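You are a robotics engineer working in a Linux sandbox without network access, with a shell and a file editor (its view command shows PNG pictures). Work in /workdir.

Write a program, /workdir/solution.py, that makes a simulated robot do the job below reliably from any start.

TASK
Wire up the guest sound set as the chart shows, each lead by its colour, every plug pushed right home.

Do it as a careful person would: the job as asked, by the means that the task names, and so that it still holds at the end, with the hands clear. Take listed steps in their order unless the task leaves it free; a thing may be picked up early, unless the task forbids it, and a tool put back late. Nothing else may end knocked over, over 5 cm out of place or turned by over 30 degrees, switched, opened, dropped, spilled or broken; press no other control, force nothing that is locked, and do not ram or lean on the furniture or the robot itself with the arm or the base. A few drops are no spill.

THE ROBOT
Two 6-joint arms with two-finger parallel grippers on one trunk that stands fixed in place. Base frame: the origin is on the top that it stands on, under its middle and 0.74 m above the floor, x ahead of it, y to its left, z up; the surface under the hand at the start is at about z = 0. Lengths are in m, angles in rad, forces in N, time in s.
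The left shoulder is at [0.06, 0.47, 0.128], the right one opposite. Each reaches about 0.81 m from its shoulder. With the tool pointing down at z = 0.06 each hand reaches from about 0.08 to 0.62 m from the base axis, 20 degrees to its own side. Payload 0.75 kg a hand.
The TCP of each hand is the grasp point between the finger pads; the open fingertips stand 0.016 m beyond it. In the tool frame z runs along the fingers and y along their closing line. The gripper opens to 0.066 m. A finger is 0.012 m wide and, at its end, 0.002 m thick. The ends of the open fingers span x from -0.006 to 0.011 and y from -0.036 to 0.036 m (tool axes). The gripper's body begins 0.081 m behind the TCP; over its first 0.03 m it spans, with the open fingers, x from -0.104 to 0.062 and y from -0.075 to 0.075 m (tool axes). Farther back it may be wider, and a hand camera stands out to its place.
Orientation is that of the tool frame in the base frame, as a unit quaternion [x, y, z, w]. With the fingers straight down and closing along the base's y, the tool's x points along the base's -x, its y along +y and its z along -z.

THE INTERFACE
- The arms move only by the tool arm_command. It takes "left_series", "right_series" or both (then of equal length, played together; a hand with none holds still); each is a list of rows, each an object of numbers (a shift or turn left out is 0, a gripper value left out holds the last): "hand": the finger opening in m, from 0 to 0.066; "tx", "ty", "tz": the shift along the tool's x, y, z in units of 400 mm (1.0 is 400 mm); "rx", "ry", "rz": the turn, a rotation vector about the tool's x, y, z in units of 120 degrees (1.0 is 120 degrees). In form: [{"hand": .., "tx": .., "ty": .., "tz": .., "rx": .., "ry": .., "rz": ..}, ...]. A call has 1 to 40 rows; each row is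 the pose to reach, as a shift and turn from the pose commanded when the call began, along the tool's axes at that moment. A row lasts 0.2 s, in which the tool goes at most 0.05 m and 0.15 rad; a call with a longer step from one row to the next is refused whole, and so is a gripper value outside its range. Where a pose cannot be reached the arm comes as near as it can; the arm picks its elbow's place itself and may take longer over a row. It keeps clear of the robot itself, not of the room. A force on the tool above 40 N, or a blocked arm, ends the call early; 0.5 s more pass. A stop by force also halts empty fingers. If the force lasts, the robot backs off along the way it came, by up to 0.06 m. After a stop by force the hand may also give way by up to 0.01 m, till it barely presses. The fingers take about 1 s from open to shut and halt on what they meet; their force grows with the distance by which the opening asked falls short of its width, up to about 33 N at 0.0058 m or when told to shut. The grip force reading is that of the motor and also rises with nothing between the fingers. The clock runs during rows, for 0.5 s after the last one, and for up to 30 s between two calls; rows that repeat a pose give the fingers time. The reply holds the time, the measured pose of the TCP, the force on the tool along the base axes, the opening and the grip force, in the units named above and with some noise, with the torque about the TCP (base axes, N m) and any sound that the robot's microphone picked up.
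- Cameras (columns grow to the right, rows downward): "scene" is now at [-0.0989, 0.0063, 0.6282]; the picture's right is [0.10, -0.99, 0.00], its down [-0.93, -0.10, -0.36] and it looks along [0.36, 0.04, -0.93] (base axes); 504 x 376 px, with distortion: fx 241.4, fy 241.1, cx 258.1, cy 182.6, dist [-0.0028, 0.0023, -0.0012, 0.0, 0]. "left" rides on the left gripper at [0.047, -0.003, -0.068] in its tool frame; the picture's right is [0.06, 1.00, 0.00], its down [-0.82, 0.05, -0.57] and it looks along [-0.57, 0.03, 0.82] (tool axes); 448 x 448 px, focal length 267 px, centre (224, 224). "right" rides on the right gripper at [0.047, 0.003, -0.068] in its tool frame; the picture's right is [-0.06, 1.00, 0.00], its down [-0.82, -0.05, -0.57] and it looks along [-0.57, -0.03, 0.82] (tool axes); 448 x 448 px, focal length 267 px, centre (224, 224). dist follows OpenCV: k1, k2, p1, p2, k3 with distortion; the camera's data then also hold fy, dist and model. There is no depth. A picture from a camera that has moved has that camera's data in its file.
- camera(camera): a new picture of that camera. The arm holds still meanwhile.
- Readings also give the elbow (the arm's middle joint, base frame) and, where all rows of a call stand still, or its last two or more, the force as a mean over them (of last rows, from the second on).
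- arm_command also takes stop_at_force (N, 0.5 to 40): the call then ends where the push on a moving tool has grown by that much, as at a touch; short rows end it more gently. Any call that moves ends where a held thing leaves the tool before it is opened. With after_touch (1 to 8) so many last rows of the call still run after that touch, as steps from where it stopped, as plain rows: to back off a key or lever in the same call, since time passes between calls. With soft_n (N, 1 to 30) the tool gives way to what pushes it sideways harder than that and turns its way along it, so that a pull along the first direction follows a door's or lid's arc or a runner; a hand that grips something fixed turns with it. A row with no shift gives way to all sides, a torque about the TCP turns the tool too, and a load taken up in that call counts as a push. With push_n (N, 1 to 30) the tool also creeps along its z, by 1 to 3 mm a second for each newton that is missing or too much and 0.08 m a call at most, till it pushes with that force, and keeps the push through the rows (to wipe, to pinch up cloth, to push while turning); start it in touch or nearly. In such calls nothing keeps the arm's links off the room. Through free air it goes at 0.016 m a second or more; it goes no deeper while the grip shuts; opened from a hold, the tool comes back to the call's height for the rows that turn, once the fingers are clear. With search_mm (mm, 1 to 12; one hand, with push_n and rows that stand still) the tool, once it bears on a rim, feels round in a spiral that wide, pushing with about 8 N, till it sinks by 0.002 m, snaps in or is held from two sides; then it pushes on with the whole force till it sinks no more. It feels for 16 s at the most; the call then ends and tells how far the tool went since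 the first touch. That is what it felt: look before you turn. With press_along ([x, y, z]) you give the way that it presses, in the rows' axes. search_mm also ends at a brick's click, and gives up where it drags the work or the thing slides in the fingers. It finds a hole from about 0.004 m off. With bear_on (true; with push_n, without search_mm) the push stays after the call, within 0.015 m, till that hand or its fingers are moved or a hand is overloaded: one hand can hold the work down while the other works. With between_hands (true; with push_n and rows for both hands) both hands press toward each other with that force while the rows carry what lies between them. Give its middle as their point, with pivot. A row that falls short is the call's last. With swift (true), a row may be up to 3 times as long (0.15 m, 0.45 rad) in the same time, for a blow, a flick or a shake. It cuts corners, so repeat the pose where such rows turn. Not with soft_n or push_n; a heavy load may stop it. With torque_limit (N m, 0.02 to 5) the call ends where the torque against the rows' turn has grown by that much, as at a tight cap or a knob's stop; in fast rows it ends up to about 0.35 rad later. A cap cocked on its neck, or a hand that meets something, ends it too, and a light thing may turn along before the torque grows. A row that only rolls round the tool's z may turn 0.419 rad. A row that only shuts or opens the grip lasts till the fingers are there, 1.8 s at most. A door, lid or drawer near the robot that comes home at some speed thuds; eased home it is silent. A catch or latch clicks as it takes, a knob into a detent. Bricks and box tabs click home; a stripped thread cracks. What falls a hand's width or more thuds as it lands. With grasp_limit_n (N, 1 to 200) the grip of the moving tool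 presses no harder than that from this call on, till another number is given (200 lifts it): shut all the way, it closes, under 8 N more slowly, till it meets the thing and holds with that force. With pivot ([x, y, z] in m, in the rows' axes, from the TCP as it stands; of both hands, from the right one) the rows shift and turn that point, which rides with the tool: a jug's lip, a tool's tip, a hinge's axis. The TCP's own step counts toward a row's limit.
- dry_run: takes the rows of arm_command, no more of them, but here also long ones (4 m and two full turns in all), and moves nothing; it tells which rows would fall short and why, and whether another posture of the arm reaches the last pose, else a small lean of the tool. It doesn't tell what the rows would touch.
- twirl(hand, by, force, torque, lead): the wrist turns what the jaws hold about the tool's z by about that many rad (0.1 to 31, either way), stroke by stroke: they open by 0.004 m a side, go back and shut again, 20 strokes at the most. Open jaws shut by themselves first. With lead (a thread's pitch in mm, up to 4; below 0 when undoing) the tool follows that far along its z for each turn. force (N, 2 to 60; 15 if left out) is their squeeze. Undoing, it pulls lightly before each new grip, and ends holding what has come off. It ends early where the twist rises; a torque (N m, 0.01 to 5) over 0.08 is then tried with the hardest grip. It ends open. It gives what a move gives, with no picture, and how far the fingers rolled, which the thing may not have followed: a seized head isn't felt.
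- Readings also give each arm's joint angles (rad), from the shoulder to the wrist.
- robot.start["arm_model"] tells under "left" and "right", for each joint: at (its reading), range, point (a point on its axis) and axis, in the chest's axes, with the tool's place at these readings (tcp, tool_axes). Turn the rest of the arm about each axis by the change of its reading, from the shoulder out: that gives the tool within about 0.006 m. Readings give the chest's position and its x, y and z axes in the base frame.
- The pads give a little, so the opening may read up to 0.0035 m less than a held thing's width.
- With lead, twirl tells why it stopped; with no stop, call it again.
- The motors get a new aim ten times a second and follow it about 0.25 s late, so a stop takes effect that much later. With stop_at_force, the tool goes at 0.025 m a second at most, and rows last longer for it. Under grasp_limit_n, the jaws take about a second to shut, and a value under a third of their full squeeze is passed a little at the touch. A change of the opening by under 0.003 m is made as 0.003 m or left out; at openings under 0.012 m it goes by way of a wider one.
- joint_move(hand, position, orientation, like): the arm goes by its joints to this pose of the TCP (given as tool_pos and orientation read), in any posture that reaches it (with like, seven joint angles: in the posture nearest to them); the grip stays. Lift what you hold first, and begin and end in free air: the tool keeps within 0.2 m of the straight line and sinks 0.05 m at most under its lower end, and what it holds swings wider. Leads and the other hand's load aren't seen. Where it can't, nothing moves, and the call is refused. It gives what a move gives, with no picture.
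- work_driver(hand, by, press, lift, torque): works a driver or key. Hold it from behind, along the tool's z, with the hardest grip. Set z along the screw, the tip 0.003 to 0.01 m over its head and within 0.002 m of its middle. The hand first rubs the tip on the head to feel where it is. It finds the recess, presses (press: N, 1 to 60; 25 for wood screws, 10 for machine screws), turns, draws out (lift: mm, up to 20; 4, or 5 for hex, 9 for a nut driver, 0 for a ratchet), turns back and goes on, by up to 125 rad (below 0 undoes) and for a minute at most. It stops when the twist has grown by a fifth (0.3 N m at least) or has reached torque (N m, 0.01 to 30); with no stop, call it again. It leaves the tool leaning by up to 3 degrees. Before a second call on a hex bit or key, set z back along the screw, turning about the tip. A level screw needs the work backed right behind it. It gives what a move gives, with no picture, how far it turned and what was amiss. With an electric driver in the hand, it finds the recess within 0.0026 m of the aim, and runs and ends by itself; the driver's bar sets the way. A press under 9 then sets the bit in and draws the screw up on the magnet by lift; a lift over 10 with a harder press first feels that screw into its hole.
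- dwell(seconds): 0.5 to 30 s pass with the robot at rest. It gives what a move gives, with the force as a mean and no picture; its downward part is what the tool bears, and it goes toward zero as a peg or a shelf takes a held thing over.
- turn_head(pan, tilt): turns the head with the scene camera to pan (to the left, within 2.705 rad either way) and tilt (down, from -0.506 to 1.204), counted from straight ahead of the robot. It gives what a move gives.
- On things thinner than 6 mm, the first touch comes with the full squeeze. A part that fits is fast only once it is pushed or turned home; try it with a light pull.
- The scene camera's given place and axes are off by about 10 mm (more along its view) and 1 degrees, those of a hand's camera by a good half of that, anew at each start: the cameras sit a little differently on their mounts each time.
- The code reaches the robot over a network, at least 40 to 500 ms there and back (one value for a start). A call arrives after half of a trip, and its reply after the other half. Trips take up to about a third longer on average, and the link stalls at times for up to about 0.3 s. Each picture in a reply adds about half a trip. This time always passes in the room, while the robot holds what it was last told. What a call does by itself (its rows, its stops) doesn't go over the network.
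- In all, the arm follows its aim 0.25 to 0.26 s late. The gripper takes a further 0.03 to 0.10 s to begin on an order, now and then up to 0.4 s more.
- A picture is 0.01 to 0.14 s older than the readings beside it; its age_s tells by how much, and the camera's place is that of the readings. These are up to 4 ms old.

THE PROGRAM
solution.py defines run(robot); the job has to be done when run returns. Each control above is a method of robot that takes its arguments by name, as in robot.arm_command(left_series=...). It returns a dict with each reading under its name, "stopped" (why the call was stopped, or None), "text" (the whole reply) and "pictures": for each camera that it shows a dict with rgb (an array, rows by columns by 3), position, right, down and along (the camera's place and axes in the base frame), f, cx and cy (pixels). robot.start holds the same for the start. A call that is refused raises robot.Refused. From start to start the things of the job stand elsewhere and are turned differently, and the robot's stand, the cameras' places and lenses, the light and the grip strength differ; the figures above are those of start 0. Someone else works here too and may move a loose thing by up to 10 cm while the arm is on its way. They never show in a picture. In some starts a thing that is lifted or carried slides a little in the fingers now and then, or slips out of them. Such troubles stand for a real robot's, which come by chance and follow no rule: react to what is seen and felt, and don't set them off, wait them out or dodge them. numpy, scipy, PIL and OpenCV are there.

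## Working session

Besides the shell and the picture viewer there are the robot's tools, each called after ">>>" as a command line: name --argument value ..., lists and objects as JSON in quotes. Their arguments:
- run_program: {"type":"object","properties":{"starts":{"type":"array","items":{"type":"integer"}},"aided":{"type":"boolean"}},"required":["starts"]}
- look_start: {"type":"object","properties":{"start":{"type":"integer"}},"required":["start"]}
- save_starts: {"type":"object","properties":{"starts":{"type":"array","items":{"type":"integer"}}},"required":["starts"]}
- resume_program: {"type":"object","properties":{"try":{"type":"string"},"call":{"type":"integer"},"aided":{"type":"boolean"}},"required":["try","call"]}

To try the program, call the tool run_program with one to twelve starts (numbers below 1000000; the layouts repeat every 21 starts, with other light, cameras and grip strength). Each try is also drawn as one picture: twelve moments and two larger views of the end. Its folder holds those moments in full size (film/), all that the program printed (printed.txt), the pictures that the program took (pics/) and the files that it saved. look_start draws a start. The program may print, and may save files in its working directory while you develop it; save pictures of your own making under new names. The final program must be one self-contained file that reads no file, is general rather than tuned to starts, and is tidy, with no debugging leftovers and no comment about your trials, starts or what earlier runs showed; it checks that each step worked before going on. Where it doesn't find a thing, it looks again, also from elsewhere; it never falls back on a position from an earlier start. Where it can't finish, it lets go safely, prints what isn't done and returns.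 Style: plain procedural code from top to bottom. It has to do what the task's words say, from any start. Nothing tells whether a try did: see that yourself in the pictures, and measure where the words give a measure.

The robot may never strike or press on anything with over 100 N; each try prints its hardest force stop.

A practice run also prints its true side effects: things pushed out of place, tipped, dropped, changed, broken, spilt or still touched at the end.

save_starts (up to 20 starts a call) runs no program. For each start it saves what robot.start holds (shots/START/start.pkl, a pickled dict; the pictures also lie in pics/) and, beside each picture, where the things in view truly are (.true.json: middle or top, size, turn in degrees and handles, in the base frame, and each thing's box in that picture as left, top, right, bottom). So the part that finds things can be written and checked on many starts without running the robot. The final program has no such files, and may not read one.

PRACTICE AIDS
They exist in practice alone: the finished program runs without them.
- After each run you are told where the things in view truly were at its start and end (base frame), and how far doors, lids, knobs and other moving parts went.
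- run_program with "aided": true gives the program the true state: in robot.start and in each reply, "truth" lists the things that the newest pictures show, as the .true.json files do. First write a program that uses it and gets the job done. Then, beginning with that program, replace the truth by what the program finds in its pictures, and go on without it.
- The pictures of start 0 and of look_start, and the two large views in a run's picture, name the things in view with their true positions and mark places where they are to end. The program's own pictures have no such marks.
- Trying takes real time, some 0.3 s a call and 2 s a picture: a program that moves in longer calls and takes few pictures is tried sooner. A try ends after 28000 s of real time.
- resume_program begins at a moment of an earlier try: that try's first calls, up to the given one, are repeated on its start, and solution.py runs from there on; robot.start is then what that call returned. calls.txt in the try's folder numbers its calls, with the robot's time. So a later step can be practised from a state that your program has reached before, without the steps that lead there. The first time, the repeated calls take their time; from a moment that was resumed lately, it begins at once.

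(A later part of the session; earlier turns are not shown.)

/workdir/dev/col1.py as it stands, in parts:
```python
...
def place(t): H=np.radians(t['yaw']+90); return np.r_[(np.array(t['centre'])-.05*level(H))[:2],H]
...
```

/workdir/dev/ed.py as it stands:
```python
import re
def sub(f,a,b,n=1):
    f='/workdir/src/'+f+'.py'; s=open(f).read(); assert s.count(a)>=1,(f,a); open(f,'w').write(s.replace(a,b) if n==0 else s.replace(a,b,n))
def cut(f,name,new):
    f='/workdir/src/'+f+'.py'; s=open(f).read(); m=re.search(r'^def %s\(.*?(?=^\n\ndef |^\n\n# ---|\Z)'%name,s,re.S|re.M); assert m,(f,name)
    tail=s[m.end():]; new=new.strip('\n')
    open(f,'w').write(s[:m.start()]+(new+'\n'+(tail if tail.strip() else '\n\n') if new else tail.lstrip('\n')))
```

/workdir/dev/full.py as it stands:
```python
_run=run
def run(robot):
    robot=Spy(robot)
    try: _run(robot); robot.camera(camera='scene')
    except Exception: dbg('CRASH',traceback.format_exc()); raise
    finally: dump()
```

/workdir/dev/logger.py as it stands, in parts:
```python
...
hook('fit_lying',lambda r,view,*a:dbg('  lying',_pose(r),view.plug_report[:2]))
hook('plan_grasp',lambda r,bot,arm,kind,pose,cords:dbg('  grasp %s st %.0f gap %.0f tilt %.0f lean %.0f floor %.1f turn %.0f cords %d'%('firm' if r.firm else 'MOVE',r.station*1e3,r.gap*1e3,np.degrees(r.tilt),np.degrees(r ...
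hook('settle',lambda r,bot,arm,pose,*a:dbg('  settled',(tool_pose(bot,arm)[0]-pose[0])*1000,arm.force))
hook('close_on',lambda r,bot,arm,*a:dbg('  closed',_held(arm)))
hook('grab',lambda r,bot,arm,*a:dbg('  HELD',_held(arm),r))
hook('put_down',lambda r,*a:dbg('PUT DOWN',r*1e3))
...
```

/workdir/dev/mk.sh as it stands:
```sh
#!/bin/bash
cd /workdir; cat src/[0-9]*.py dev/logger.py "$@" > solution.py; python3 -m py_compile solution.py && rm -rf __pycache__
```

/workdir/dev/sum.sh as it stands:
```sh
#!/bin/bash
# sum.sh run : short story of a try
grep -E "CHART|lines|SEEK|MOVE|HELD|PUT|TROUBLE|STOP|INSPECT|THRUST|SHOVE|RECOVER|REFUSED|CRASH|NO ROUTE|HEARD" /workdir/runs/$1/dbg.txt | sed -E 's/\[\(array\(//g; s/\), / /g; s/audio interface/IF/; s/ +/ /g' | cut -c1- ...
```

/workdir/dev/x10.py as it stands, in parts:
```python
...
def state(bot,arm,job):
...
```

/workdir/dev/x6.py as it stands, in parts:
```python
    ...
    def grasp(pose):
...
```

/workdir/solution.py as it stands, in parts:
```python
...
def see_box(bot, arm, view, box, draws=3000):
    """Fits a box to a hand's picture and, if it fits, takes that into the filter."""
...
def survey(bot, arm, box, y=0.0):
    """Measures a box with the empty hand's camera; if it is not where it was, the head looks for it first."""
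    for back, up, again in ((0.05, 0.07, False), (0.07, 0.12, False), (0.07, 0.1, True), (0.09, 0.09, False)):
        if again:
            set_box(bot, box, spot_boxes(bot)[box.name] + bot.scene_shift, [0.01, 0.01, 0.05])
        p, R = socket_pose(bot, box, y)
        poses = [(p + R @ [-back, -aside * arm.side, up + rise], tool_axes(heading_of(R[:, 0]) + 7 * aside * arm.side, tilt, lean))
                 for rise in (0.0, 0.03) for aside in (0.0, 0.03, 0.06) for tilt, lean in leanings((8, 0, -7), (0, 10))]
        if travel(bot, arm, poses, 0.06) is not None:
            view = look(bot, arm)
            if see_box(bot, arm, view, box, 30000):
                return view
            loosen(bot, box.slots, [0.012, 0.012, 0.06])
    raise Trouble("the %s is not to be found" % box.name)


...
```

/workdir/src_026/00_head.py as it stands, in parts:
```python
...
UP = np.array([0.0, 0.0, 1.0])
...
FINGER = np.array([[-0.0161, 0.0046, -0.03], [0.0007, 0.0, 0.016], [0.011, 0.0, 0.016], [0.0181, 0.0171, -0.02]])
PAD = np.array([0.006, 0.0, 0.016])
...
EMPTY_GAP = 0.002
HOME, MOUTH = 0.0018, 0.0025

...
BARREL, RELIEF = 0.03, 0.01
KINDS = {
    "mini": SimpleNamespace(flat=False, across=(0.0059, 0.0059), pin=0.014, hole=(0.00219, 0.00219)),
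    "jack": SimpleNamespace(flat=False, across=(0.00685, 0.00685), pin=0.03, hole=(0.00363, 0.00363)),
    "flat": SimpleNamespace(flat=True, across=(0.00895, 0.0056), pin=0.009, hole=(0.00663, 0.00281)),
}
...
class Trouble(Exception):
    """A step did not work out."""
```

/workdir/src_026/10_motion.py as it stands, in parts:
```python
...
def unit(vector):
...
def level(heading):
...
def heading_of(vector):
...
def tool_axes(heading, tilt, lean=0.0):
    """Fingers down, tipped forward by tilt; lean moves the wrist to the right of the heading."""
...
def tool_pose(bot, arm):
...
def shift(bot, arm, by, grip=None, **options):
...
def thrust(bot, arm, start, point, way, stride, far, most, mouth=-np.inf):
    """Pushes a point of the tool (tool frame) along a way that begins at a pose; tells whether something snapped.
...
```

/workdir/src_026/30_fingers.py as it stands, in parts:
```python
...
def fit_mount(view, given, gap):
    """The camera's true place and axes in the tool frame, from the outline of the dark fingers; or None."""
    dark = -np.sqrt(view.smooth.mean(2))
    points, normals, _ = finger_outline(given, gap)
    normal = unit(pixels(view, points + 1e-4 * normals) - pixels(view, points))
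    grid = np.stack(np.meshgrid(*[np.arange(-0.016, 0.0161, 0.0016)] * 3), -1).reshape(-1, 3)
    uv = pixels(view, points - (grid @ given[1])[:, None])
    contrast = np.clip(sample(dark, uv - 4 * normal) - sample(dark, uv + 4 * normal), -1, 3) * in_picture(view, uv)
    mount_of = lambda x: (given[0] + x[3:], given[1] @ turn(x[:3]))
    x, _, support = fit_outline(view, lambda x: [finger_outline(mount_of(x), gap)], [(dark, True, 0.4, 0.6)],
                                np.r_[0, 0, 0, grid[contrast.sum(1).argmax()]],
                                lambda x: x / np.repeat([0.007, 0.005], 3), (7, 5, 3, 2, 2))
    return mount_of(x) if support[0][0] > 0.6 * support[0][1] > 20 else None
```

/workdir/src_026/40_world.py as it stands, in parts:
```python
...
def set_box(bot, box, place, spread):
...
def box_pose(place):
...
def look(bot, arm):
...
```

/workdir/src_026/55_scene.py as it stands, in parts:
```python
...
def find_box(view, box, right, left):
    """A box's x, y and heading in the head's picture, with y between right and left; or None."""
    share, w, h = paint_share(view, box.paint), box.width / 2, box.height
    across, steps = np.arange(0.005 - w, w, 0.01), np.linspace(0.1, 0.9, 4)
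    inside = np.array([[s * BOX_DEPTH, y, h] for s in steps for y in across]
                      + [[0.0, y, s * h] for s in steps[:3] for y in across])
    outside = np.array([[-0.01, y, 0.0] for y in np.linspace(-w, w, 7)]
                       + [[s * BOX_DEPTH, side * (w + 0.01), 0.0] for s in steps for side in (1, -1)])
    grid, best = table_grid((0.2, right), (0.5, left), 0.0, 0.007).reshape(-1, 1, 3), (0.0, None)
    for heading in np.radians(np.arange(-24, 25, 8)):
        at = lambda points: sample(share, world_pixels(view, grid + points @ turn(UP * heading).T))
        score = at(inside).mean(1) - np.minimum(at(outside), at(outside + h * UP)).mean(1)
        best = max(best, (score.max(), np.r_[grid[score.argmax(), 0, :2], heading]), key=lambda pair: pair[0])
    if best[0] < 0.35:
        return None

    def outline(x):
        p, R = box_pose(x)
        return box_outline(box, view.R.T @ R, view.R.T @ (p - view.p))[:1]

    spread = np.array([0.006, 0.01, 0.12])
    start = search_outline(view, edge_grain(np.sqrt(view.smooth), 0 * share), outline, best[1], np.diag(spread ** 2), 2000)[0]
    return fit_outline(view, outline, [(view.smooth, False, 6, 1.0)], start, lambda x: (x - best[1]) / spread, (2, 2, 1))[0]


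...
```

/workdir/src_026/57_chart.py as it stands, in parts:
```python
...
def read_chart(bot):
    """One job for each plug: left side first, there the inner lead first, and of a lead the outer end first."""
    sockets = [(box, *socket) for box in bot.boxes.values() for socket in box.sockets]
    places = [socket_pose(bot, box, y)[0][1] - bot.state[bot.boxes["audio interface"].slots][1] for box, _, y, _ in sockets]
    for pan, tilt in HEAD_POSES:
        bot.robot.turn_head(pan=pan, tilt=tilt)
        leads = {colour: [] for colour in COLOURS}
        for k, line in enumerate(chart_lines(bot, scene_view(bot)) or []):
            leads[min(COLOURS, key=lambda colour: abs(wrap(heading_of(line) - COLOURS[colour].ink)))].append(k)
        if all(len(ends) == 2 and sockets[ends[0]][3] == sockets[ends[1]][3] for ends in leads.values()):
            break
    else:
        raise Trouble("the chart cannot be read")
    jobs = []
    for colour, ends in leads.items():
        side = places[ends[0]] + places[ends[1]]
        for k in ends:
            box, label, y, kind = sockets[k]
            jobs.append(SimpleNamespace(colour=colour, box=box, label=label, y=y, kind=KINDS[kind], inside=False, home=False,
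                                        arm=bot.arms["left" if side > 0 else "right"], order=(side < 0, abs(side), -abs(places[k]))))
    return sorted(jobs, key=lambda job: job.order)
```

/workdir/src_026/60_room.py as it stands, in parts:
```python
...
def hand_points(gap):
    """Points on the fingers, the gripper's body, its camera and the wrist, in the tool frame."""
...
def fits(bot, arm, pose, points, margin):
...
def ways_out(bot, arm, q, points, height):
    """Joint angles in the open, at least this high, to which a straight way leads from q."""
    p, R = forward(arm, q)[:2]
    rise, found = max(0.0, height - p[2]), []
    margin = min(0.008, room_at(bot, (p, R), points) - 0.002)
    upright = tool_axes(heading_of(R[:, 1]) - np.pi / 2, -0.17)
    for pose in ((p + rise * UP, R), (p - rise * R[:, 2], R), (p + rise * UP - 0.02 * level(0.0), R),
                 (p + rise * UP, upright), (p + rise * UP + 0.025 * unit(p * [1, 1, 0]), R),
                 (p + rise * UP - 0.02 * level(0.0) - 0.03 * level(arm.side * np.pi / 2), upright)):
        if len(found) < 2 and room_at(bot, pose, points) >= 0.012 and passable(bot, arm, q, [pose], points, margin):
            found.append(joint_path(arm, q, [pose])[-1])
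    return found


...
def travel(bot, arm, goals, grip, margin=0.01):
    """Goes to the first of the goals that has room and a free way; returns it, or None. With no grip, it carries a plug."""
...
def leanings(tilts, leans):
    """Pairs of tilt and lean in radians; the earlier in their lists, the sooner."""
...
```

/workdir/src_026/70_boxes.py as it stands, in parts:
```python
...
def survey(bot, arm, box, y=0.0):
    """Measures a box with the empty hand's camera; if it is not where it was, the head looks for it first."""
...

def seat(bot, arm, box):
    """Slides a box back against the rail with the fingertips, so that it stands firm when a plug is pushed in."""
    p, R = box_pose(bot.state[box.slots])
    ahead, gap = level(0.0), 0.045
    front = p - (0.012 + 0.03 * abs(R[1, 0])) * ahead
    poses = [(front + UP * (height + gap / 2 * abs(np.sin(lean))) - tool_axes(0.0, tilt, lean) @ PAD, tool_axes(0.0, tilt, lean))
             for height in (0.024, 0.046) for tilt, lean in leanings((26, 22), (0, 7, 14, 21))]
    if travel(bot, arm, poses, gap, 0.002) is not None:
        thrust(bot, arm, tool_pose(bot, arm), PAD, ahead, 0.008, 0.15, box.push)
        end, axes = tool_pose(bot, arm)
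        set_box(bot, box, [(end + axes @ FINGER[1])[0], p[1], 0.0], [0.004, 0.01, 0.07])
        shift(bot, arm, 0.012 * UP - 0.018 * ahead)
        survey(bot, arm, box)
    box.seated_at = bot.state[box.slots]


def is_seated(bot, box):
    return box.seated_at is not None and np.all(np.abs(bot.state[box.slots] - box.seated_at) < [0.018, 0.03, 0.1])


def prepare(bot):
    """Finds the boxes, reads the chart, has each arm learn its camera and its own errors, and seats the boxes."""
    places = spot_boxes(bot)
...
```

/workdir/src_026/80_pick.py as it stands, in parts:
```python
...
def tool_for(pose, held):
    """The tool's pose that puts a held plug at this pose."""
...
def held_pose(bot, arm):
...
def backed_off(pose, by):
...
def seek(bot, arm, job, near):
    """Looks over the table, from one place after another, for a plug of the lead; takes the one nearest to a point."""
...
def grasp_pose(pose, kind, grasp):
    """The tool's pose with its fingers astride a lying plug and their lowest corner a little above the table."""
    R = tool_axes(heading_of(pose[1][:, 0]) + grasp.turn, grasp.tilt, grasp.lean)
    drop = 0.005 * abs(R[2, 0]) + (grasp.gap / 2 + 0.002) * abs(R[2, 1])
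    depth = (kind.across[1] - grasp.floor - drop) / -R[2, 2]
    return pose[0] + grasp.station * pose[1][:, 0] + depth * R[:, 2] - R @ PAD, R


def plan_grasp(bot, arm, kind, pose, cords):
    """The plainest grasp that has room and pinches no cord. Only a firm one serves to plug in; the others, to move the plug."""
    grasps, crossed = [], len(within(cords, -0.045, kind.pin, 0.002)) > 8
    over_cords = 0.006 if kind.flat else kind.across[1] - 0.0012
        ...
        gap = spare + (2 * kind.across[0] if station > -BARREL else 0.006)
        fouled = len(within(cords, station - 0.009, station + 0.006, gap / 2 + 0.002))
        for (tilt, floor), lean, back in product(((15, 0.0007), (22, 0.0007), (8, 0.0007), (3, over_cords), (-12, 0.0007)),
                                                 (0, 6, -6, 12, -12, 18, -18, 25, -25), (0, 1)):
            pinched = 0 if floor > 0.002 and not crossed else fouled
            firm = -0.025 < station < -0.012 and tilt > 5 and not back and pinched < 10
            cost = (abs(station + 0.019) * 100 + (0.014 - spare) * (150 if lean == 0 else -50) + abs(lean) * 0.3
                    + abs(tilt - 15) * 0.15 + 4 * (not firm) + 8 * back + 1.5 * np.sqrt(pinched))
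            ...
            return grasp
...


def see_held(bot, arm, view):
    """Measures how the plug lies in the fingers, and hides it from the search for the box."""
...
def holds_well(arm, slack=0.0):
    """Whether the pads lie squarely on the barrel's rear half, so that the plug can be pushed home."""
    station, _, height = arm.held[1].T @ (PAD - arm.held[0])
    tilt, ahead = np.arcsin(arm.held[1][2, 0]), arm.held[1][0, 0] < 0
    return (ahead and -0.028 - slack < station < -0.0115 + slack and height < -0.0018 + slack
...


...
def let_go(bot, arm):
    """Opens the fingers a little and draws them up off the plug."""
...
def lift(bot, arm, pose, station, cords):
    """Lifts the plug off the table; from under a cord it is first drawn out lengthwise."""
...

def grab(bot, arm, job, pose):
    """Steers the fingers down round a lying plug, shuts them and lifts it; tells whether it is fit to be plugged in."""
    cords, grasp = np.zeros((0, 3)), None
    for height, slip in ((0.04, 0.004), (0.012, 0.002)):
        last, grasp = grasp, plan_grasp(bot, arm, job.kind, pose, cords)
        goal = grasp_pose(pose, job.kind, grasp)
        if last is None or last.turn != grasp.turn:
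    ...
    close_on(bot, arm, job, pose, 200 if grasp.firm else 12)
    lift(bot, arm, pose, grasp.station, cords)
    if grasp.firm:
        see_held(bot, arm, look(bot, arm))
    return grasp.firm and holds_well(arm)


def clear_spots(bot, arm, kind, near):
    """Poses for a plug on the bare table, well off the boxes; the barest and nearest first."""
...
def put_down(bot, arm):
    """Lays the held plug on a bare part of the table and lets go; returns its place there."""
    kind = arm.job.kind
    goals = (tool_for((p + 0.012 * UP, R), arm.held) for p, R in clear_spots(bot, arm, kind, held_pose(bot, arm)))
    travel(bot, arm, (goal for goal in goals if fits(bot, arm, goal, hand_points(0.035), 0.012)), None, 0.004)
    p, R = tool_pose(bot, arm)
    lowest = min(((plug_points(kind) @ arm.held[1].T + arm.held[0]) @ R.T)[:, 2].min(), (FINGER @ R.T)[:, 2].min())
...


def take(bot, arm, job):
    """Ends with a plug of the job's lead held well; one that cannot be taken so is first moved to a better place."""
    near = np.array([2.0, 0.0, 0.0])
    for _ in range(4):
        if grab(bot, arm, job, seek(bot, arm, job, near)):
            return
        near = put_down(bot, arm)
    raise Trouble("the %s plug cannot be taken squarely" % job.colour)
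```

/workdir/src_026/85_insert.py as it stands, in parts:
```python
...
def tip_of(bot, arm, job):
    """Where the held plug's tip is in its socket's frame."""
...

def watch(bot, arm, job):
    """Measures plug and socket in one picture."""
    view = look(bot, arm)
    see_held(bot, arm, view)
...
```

```bash
cd /workdir && dev/sum.sh 026_start40 | head -70; dev/sum.sh 026_start37 | head -80
```

```text
[6] lines [(-73, 0.28 (-3, 0.26 (-73, 0.26 (0, 0.26 (113, 0.26 (66, 0.26 (99, 0.2 (66, 0.28)]
[6] CHART [('red', 'mic p', 'OUT', 'l' ('red', 'audio', 'MIC', 'l' ('yellow', 'jingl', 'OUT', 'l' ('yellow', 'audio', 'AUX', 'l' (
[40] STOP stopped in row 2 (left hand): the arm was blocked (hand on something outside); the commanded pose is now the m
[89] INSPECT red mic preamp False out 15.0 (0, 65) [] [379., 208., 37.] -92.0, 0)]
[91] SEEK red mic preamp [278. 99.6 3.9] h-87 p-2
[101] HELD st -16.9 dep 4.4 tilt 12.9 yaw 0.0 roll 0.0 gap 12.5 True
[131] HEARD snap
[132] THRUST True
[136] INSPECT red mic preamp True out -0.8 (64, 64) [326., 207., 30.] -91.0, 90)] [381., 207., 37.] -90.0, 0)]
[138] INSPECT red IF False out 12.9 (5, 66) [] [381., 15., 39.] -90.0, 0)]
[141] SEEK red IF [234.9 113. 3.9] h-91 p-1
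[149] HELD st -16.4 dep 3.8 tilt 13.3 yaw 0.1 roll 0.0 gap 12.5 True
[172] HEARD snap
[173] THRUST True
[177] INSPECT red IF True out -0.0 (63, 63) [326., 45., 30.] -91.0, 90)] [381., 15., 39.] -90.0, 0)]
[179] INSPECT yellow jingle player False out 3.4 (3, 65) [] [381., 335., 32.] -90.0, 0)]
[181] SEEK yellow jingle player [136. 55.7 1. ] h-120 p-4
[189] HELD st -18.3 dep 3.2 tilt 12.2 yaw 0.6 roll -0.0 gap 10.8 True
[210] HEARD snap
[211] THRUST True
[215] INSPECT yellow jingle player True out -0.6 (66, 66) [318., 335., 30.] -89.0, 90)] [381., 335., 32.] -90.0, 0)]
[217] INSPECT yellow IF False out 3.5 (4, 65) [] [381., 15., 39.] -90.0, 0)]
[219] SEEK yellow IF [208.6 270.8 6.7] h-133 p-5
[227] HELD st -35.1 dep 6.5 tilt 51.4 yaw 2.7 roll 0.2 gap 10.8 False
[231] PUT DOWN [182.3 233.7 11.5]
[231] NO ROUTE
[231] NO ROUTE
[231] NO ROUTE
[231] NO ROUTE
[231] NO ROUTE
[231] NO ROUTE
[231] NO ROUTE
[231] TROUBLE in seek no loose yellow plug is to be seen
[231] RECOVER no loose yellow plug is to be seen
[233] NO ROUTE
[233] NO ROUTE
[233] NO ROUTE
[233] TROUBLE in survey the left hand has no free way
[233] RECOVER the left hand has no free way
[235] NO ROUTE
[235] NO ROUTE
[235] NO ROUTE
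[235] TROUBLE in survey the left hand has no free way
[235] RECOVER the left hand has no free way
[237] NO ROUTE
[237] TROUBLE in connect the left hand has no free way
[237] RECOVER the left hand has no free way
[239] NO ROUTE
[239] TROUBLE in connect the left hand has no free way
[239] RECOVER the left hand has no free way
[241] NO ROUTE
[241] TROUBLE in connect the left hand has no free way
[241] RECOVER the left hand has no free way
[243] NO ROUTE
[243] TROUBLE in connect the left hand has no free way
[243] RECOVER the left hand has no free way
[245] NO ROUTE
[245] TROUBLE in connect the left hand has no free way
[245] RECOVER the left hand has no free way
[247] NO ROUTE
[247] TROUBLE in connect the left hand has no free way
[247] RECOVER the left hand has no free way
[249] NO ROUTE
[249] TROUBLE in connect the left hand has no free way
[249] RECOVER the left hand has no free way
[250] NO ROUTE
[250] TROUBLE in connect the left hand has no free way
[250] RECOVER the left hand has no free way
[251] NO ROUTE
[251] TROUBLE in connect the left hand has no free way
[6] lines [(-72, 0.29 (-3, 0.39 (-75, 0.35 (0, 0.37 (117, 0.29 (65, 0.31 (109, 0.26 (63, 0.3)]
[6] CHART [('red', 'mic p', 'OUT', 'l' ('red', 'audio', 'MIC', 'l' ('yellow', 'jingl', 'OUT', 'l' ('yellow', 'audio', 'AUX', 'l' (
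[38] STOP stopped in row 2 (left hand): the arm was blocked (hand on something outside); the commanded pose is now the m
[94] INSPECT red mic preamp False out 15.0 (0, 65) [] [381., 205., 37.] -90.0, 0)]
[96] SEEK red mic preamp [255. 75.5 6.3] h-87 p1
[105] HELD st -17.4 dep 5.7 tilt 14.3 yaw -0.1 roll 0.0 gap 12.5 True
[130] HEARD snap
[131] THRUST True
[135] INSPECT red mic preamp True out -0.6 (64, 64) [326., 205., 30.] -90.0, 89)] [381., 205., 37.] -90.0, 0)]
[137] INSPECT red IF False out 12.5 (5, 65) [] [381., 9., 39.] -90.0, 0)]
[139] SEEK red IF [210.8 120.1 6. ] h-75 p-0
[147] HELD st -17.6 dep 5.3 tilt 14.8 yaw 0.2 roll 0.0 gap 12.5 True
[171] HEARD snap
[172] THRUST True
[176] INSPECT red IF True out -0.4 (64, 64) [326., 39., 30.] -89.0, 90)] [381., 9., 39.] -90.0, 0)]
[178] INSPECT yellow jingle player False out 3.1 (4, 66) [] [381., 340., 32.] -90.0, 0)]
[180] SEEK yellow jingle player [164.3 92.8 4.5] h-81 p-2
[189] HELD st -16.5 dep 5.3 tilt 15.1 yaw 0.2 roll 0.0 gap 10.4 True
[210] HEARD snap
[211] THRUST True
[215] INSPECT yellow jingle player True out -0.7 (64, 64) [318., 340., 30.] -90.0, 90)] [381., 340., 32.] -90.0, 0)]
[217] INSPECT yellow IF False out 3.1 (4, 66) [] [381., 9., 39.] -90.0, 0)]
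[219] SEEK yellow IF [123.7 82.7 5.2] h-69 p-1
[227] HELD st -18.3 dep 4.9 tilt 15.3 yaw 0.3 roll 0.0 gap 10.4 True
[246] HEARD snap
[247] THRUST True
[251] INSPECT yellow IF True out -0.4 (66, 66) [318., 95., 30.] -90.0, 90)] [381., 9., 39.] -90.0, 0)]
[254] INSPECT blue headphone amp False out 15.0 (0, 66) [] [ 381., -180., 37.] -90.0, 0)]
[256] SEEK blue headphone amp [207.2 -43.9 4.1] h96 p-1
[264] HELD st -18.3 dep 4.1 tilt 13.1 yaw -0.3 roll 0.0 gap 12.5 True
[291] HEARD snap
[292] THRUST True
[296] INSPECT blue headphone amp True out -0.3 (63, 63) [ 325., -180., 30.] -90.0, 90)] [ 381., -180., 37.] -90.0, 0)]
[298] INSPECT blue IF False out 15.0 (0, 66) [] [381., 9., 39.] -90.0, 0)]
[300] SEEK blue IF [167.9 -73.9 3.6] h96 p-0
[309] HELD st -17.3 dep 4.5 tilt 13.7 yaw 0.3 roll 0.0 gap 12.5 True
[335] HEARD snap
[336] THRUST True
[340] INSPECT blue IF True out -0.2 (66, 66) [326., -20., 30.] -90.0, 90)] [381., 9., 39.] -90.0, 0)]
[342] INSPECT purple field recorder False out 4.5 (0, 62) [] [ 381., -328., 31.] -90.0, 0)]
[344] SEEK purple field recorder [ 281.9 -159.4 3.7] h65 p-1
[344] grasp MOVE st -38 gap 20 tilt 15 lean 0 floor 0.7 turn 0 cords 0
[346] grasp MOVE st -38 gap 20 tilt 15 lean 0 floor 0.7 turn 0 cords 438
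[353] HELD st -37.1 dep 3.1 tilt 14.7 yaw -0.0 roll 0.0 gap 11.9 False
[354] STOP stopped in row 3 (right hand): the held thing left the tool; the commanded pose is now the measured one
[354] TROUBLE in travel the right arm was stopped on its way
[354] RECOVER the right arm was stopped on its way
[358] INSPECT purple field recorder False out 4.5 (0, 62) [] [ 381., -328., 31.] -90.0, 0)]
[360] SEEK purple field recorder [ 284.9 -169.2 4.5] h50 p-1
[369] HELD st -17.6 dep 2.6 tilt 16.1 yaw -0.8 roll 0.1 gap 18.3 True
[387] HEARD snap
[388] THRUST True
[392] INSPECT purple field recorder True out 0.4 (62, 62) [ 316., -329., 30.] -89.0, 90)] [ 381., -329., 31.] -90.0, 0)]
[394] INSPECT purple IF False out 4.5 (0, 62) [] [381., 9., 39.] -90.0, 0)]
[399] SEEK purple IF [ 256.1 -290.5 3.8] h-41 p-2
[401] grasp MOVE st -19 gap 32 tilt 15 lean 0 floor 0.7 turn 0 cords 474
[406] HELD st -18.5 dep 3.1 tilt 16.7 yaw -0.0 roll 0.0 gap 17.4 False
[410] PUT DOWN [ 252.8 -213.5 7.3]
[416] SEEK purple IF [ 255.7 -215.7 3.1] h-8 p-0
[418] grasp MOVE st -54 gap 20 tilt 15 lean 0 floor 0.7 turn 0 cords 455
[423] HELD st -52.9 dep 3.6 tilt 18.7 yaw 0.0 roll 0.0 gap 5.5 False
[427] PUT DOWN [ 192.3 -235.5 7. ]
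[430] SEEK purple IF [ 207.7 -235.8 4.3] h-32 p-1
[433] grasp MOVE st -19 gap 32 tilt 3 lean 0 floor 6.0 turn 0 cords 543
[438] HELD st -19.6 dep -0.2 tilt 9.1 yaw -0.0 roll 0.0 gap 19.4 False
[442] PUT DOWN [ 193.7 -261.4 7.2]
[448] SEEK purple IF [ 216.8 -242.2 1.8] h-20 p-4
[450] grasp MOVE st -19 gap 32 tilt 15 lean 0 floor 0.7 turn 0 cords 553
[455] HELD st -17.4 dep 2.6 tilt 26.2 yaw -0.0 roll 0.0 gap 17.4 False
[459] PUT DOWN [ 194.2 -181.7 5.1]
[459] TROUBLE in connect the purple plug cannot be taken squarely
[459] RECOVER the purple plug cannot be taken squarely
[463] INSPECT purple IF False out 4.5 (0, 62) [] [381., 9., 39.] -90.0, 0)]
[468] SEEK purple IF [ 199.9 -189.4 5.6] h-8 p-1
[470] grasp MOVE st -19 gap 32 tilt 15 lean 0 floor 0.7 turn 0 cords 640
[476] HELD st -17.5 dep 3.0 tilt 24.0 yaw -0.0 roll 0.0 gap 17.4 False
[480] PUT DOWN [ 135.1 -207.6 7.7]
[486] SEEK purple IF [ 150.2 -211.8 3.4] h-16 p-2
[488] grasp MOVE st -19 gap 32 tilt 3 lean 0 floor 6.0 turn 0 cords 623
[494] HELD st -18.9 dep -0.5 tilt 13.9 yaw 0.0 roll 0.0 gap 17.4 False
```

```bash
cd /workdir && cat > /tmp/e.py <<'EOF'
exec(open('/workdir/dev/ed.py').read())
sub('00_head','HOME, MOUTH = 0.0018, 0.0025','HOME, MOUTH = 0.0012, 0.0025')
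sub('30_fingers','dark = -np.sqrt(view.smooth.mean(2))','dark = -3.3 * (view.smooth.mean(2) / 100) ** 1.5')
sub('55_scene','np.arange(-24, 25, 8)','np.arange(-40, 41, 8)')
sub('57_chart','''"""One job for each plug: left side first, there the inner lead first, and of a lead the outer end first."""''',
 '''"""One job for each plug. On each side the small boxes come first, from the outside in, and then the interface's
    sockets, from the middle out, so that no cord is wound round another."""''')
sub('57_chart','''            jobs.append(SimpleNamespace(colour=colour, box=box, label=label, y=y, kind=KINDS[kind], inside=False, home=False,
                                        arm=bot.arms["left" if side > 0 else "right"], order=(side < 0, abs(side), -abs(places[k]))))
''','''            order = (side < 0, len(box.sockets), abs(y), -abs(places[k]))
            jobs.append(SimpleNamespace(colour=colour, box=box, label=label, y=y, kind=KINDS[kind], order=order, slack=0.0,
                                        arm=bot.arms["left" if side > 0 else "right"], inside=False, home=False))
''')
sub('60_room','''    for pose in ((p + rise * UP, R), (p - rise * R[:, 2], R), (p + rise * UP - 0.02 * level(0.0), R),
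                 (p + rise * UP, upright), (p + rise * UP + 0.025 * unit(p * [1, 1, 0]), R),
                 (p + rise * UP - 0.02 * level(0.0) - 0.03 * level(arm.side * np.pi / 2), upright)):
''','''    top, ahead, inward = p + rise * UP, level(0.0), level(-arm.side * np.pi / 2)
    for pose in ((top, R), (p - rise * R[:, 2], R), (top - 0.02 * ahead, R), (top, upright),
                 (top + 0.025 * unit(p * [1, 1, 0]), R), (top - 0.02 * ahead + 0.03 * inward, upright),
                 (top + 0.04 * ahead + 0.04 * inward, upright), (top + 0.08 * inward, upright)):
''')
cut('70_boxes','seat','''
def seat(bot, arm, box):
    """Slides a box back against the rail with the fingertips, so that it stands firm when a plug is pushed in.

    If it then stands askew, it is pushed again nearer to the corner that stands out.
    """
    ahead, gap = level(0.0), 0.045
    for aside in (0.0, 0.01, 0.016):
        p, R = box_pose(bot.state[box.slots])
        if aside and abs(R[1, 0]) < 0.07:
            break
        front = p + aside * np.sign(R[1, 0]) * R[:, 1] - (0.012 + 0.03 * abs(R[1, 0])) * ahead
        poses = [(front + UP * (height + gap / 2 * abs(np.sin(lean))) - tool_axes(0.0, tilt, lean) @ PAD, tool_axes(0.0, tilt, lean))
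                 for height in (0.024, 0.046) for tilt, lean in leanings((26, 22), (0, 7, 14, 21))]
        if travel(bot, arm, poses, gap, 0.002) is not None:
            thrust(bot, arm, tool_pose(bot, arm), PAD, ahead, 0.008, 0.15, box.push)
            end, axes = tool_pose(bot, arm)
            set_box(bot, box, [(end + axes @ FINGER[1])[0], p[1], 0.0], [0.004, 0.01, 0.07])
            shift(bot, arm, 0.012 * UP - 0.018 * ahead)
            survey(bot, arm, box)
    box.seated_at = bot.state[box.slots]
''')
sub('80_pick','''    R = tool_axes(heading_of(pose[1][:, 0]) + grasp.turn, grasp.tilt, grasp.lean)
''','''    pitch = pose[1][2, 0] - np.clip(pose[1][2, 0], -0.09, 0.09)
    R = tool_axes(heading_of(pose[1][:, 0]) + grasp.turn, grasp.tilt + pitch * np.cos(grasp.turn), grasp.lean)
''')
sub('80_pick','def plan_grasp(bot, arm, kind, pose, cords):','def plan_grasp(bot, arm, kind, pose, cords, failed):')
sub('80_pick','(15, 0.0007), (22, 0.0007), (8, 0.0007), (3, over_cords), (-12, 0.0007)','(15, 0.0003), (22, 0.0003), (8, 0.0003), (3, over_cords), (-12, 0.0003)')
sub('80_pick','''            pinched = 0 if floor > 0.002 and not crossed else fouled
''','''            pinched = 0 if floor > 0.002 and not crossed else fouled
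            pinched += 60 * sum(abs(station - old.station) < 0.006 and floor <= old.floor for old in failed)
''')
sub('80_pick','def grab(bot, arm, job, pose):','def grab(bot, arm, job, pose, failed):')
sub('80_pick','''tells whether it is fit to be plugged in."""''','''tells whether it is fit to be plugged in.

    Where the fingers catch a cord along with the plug, they let go again, and that grasp is added to the failed ones.
    """''')
sub('80_pick','plan_grasp(bot, arm, job.kind, pose, cords)\n','plan_grasp(bot, arm, job.kind, pose, cords, failed)\n')
sub('80_pick','''    lift(bot, arm, pose, grasp.station, cords)
    if grasp.firm:
        see_held(bot, arm, look(bot, arm))
    return grasp.firm and holds_well(arm)
''','''    if arm.gap > (2 * job.kind.across[0] - 0.0001 if grasp.station > -BARREL else 0.0085) and len(failed) < 2:
        failed.append(grasp)
        let_go(bot, arm)
        return False
    lift(bot, arm, pose, grasp.station, cords)
    if not grasp.firm:
        return False
    see_held(bot, arm, look(bot, arm))
    if holds_well(arm):
        return True
    job.slack = min(0.003, job.slack + 0.001)
    return False
''')
sub('80_pick','''    station, _, height = arm.held[1].T @ (PAD - arm.held[0])
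''','''    (station, _, height), slack = arm.held[1].T @ (PAD - arm.held[0]), slack + arm.job.slack
''')
sub('80_pick','''    kind = arm.job.kind
    goals = (tool_for((p + 0.012 * UP, R), arm.held) for p, R in clear_spots(bot, arm, kind, held_pose(bot, arm)))
    travel(bot, arm, (goal for goal in goals if fits(bot, arm, goal, hand_points(0.035), 0.012)), None, 0.004)
''','''    kind, points = arm.job.kind, hand_points(0.035)

    def over(spot):
        p, R = tool_for(spot, arm.held)
        heading = heading_of(R[:, 1]) - np.pi / 2
        tilt = np.arcsin(R[:, 2] @ level(heading))
        kept = np.clip(tilt, -0.2, 0.45)
        return p + (0.012 + 0.04 * abs(tilt - kept)) * UP, tool_axes(heading, kept)

    goals = map(over, clear_spots(bot, arm, kind, held_pose(bot, arm)))
    travel(bot, arm, (goal for goal in goals if all(fits(bot, arm, backed_off(goal, by), points, 0.012) for by in (0.0, 0.025))), None, 0.004)
''')
cut('80_pick','take','''
def take(bot, arm, job):
    """Ends with a plug of the job's lead held well; one that cannot be taken so is first moved to a better place."""
    near, failed = np.array([2.0, 0.0, 0.0]), []
    for _ in range(6):
        pose = seek(bot, arm, job, near)
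        if grab(bot, arm, job, pose, failed):
            return
        near, failed = (pose[0], failed) if arm.held is None else (put_down(bot, arm), [])
    raise Trouble("the %s plug cannot be taken squarely" % job.colour)
''')
sub('85_insert','''            see_held(bot, arm, look(bot, arm))
            depth = tip_of(bot, arm, job)[0]
''','''            watch(bot, arm, job)
            depth = tip_of(bot, arm, job)[0]
''')
EOF
python3 /tmp/e.py && sed -i "s/lambda r,bot,arm,kind,pose,cords:dbg('  grasp/lambda r,bot,arm,kind,pose,cords,*a:dbg('  grasp/; s/hook('grab',lambda r,bot,arm,\*a:dbg('  HELD',_held(arm),r))/hook('grab',lambda r,bot,arm,*a:dbg('  HELD',_held(arm) if arm.held else 'PINCH let go',r))/" dev/logger.py && grep -n "hook('grab'\|hook('plan_grasp'" dev/logger.py | cut -c1-150; grep -h -B8 "THRUST False" runs/02[46]_*/dbg.txt | head -5; grep -h -A3 "THRUST False" runs/02[46]_*/dbg.txt | cut -c1-200 | head -40
```

```text
66:hook('plan_grasp',lambda r,bot,arm,kind,pose,cords,*a:dbg('  grasp %s st %.0f gap %.0f tilt %.0f lean %.0f floor %.1f turn %.0f cords %d'%('firm' i
69:hook('grab',lambda r,bot,arm,*a:dbg('  HELD',_held(arm) if arm.held else 'PINCH let go',r))
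[495]   watch tip [-4.   0.1 -0.6] [-0.3 -0.1  0.3] st -16.8 dep 4.2 tilt 17.8 yaw -0.2 roll 0.2 gap 16.8 (37, 37) ((13, 18), (15, 15), (8, 8)) F [-3.1 -6.1 -0.6]
[496]     push 0 tip [-1.6  0.5  0.7] pad [0.3 0.7] rot [-0.1 -0.1  0.4] F [-3.5 -5.3 -0.6]
[497]     push 0 tip [ 0.3  0.7 -0.4] pad [ 0.5 -0.3] rot [-0.2  0.1  0.4] F [-3.5 -4.7  0.3]
[498]     push 1 tip [0.7 0.8 0.1] pad [0.6 0.1] rot [-0.5  0.1  0.4] F [-5.6 -6.8 -0.6]
[499]     push 3 tip [0.7 0.8 0.1] pad [0.6 0.1] rot [-0.5  0.1  0.4] F [-8.3 -4.9  1.4]
[502]   THRUST False
[505]   watch tip [-11.8  -0.   -2. ] [-0.5 -0.3  0.2] st -16.8 dep 4.1 tilt 18.4 yaw -0.3 roll 0.3 gap 16.8 (37, 37) ((14, 18), (19, 19), (16, 16)) F [ 3.8  7.1 -1.3]
[507]   watch tip [-5.9 -0.   2.3] [-0.3 -0.1 -0.1] st -16.8 dep 4.1 tilt 18.6 yaw -0.3 roll 0.2 gap 16.8 (36, 36) ((14, 18), (13, 13), (6, 6)) F [-1.8 -5.7 -1.1]
[509]   watch tip [-4.1  0.4  2.7] [ 0.1 -0.1 -0.1] st -16.7 dep 4.2 tilt 18.6 yaw -0.3 roll -0.1 gap 16.8 (36, 36) ((14, 18), (11, 11), (0, 0)) F [-2.4 -5.7 -0.5]
--
[528]   THRUST False
[531]   watch tip [-10.7   0.5   1.2] [-0.2 -0.5  0.8] st -16.8 dep 4.2 tilt 18.5 yaw -0.4 roll 0.2 gap 16.8 (36, 36) ((14, 17), (17, 17), (10, 10)) F [ 2.3  7.  -1.2]
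[533]   watch tip [-6.4 -1.7 -1.6] [0.  0.1 0. ] st -16.7 dep 4.2 tilt 18.6 yaw -0.4 roll 0.2 gap 16.8 (36, 36) ((13, 18), (14, 14), (10, 10)) F [-2.5 -5.7  0.5]
[535]   watch tip [-3.6  0.3 -1.8] [ 0.1  0.4 -0. ] st -16.7 dep 4.2 tilt 18.7 yaw -0.4 roll 0.1 gap 16.8 (36, 36) ((13, 18), (15, 15), (8, 8)) F [-3.2 -5.6 -0.5]
--
[542]   THRUST False
[545]   watch tip [-12.3   1.3   0.7] [-0.3 -0.3  0.2] st -16.8 dep 4.2 tilt 18.1 yaw -0.4 roll 0.2 gap 16.8 (37, 37) ((13, 17), (17, 17), (16, 16)) F [ 3.2  6.8 -1.2]
[547]   watch tip [-6.7  0.6 -1.2] [-0.4  0.   0.2] st -16.7 dep 4.2 tilt 18.4 yaw -0.5 roll 0.3 gap 16.8 (37, 37) ((13, 18), (16, 16), (10, 10)) F [-4.2 -5.5  0. ]
[549]   watch tip [-3.8  1.6  0.2] [-0.1  0.1  0.3] st -16.7 dep 4.3 tilt 18.5 yaw -0.4 roll 0.1 gap 16.8 (36, 36) ((12, 17), (13, 13), (6, 6)) F [-2.9 -5.4  0.5]
--
[556]   THRUST False
[559]   watch tip [-11.4   0.2   0.5] [-1.3 -0.2  0.3] st -16.9 dep 4.1 tilt 18.2 yaw -0.4 roll 0.4 gap 16.8 (37, 37) ((13, 17), (17, 17), (16, 16)) F [ 3.8  6.1 -3.1]
[561]   watch tip [-6.6 -2.1  0.5] [-0.   0.2 -0.4] st -16.7 dep 4.2 tilt 18.4 yaw -0.4 roll 0.5 gap 16.8 (37, 37) ((12, 19), (12, 12), (8, 8)) F [ 1.3  6.8 -2. ]
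[563]   watch tip [-4.8 -0.9 -0.5] [ 0.   0.4 -0.2] st -16.8 dep 4.2 tilt 18.4 yaw -0.4 roll 0.3 gap 16.8 (36, 36) ((15, 19), (13, 13), (8, 8)) F [-3.5 -5.4 -0.3]
--
[400]   THRUST False
[405] see_box audio interface True ((55, 63), (23, 23), (0, 0)) 1.2 [377.2  19.6   0.6]
[405] INSPECT purple audio interface True out 6.0 (58, 61) [(array([360., -69.,  29.]), -81.0, 92)] [(array([431.,  20.,  39.]), -90.0, 0)]
[405] SHOVE
--
[414]   THRUST False
[418] see_box audio interface True ((53, 62), (20, 20), (0, 0)) 2.4 [377.1  19.5   0.6]
[418] INSPECT purple audio interface True out 7.3 (62, 62) [(array([360., -64.,  27.]), -91.0, 97)] [(array([431.,  20.,  39.]), -90.0, 0)]
[418] CONNECT purple audio interface
--
[427]   THRUST False
[431] see_box audio interface True ((53, 62), (15, 15), (0, 0)) 0.9 [377.1  19.5   0.6]
[431] INSPECT purple audio interface False out 3.6 (14, 62) [(array([359., -67.,   6.]), -49.0, 90)] [(array([431.,  20.,  39.]), -90.0, 0)]
[431] CONNECT purple audio interface
--
[490]   THRUST False
[493]   watch tip [-9.4  0.5  2.6] [ 0.6 -0.3 -0.6] st -16.9 dep 3.3 tilt 14.3 yaw -0.7 roll 0.0 gap 16.9 (37, 37) ((13, 19), (21, 21), (9, 9)) F [ 4.4  7.1 -1.5]
[495]   watch tip [-5.8 -0.7 -0.6] [-0.4 -0.1  0.4] st -17.1 dep 3.1 tilt 14.0 yaw -0.7 roll 0.1 gap 16.9 (38, 38) ((12, 18), (15, 15), (10, 10)) F [-4.3 -6.9  0.1]
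[497]   watch tip [-3.8  0.5  1.9] [-0.1  0.5  0.2] st -16.9 dep 3.3 tilt 14.5 yaw -0.8 roll -0.1 gap 16.9 (37, 37) ((12, 19), (14, 14), (5, 5)) F [-5.1 -6.3 -0.1]
--
```

```bash
cd /workdir && cat > /tmp/e.py <<'EOF'
exec(open('/workdir/dev/ed.py').read())
sub('85_insert','''            watch(bot, arm, job)
            depth = tip_of(bot, arm, job)[0]
            job.inside = depth > MOUTH
''','''            view = look(bot, arm)
            see_held(bot, arm, view)
            see_box(bot, arm, view, job.box)
            depth = tip_of(bot, arm, job)[0]
            job.inside = depth > MOUTH
''')
EOF
python3 /tmp/e.py && dev/mk.sh dev/full.py && python3 -m pyflakes solution.py 2>&1 | head; python3 -c "import ast;ast.parse(open('/workdir/solution.py').read())"
```

```text
python3.13: No module named pyflakes
```

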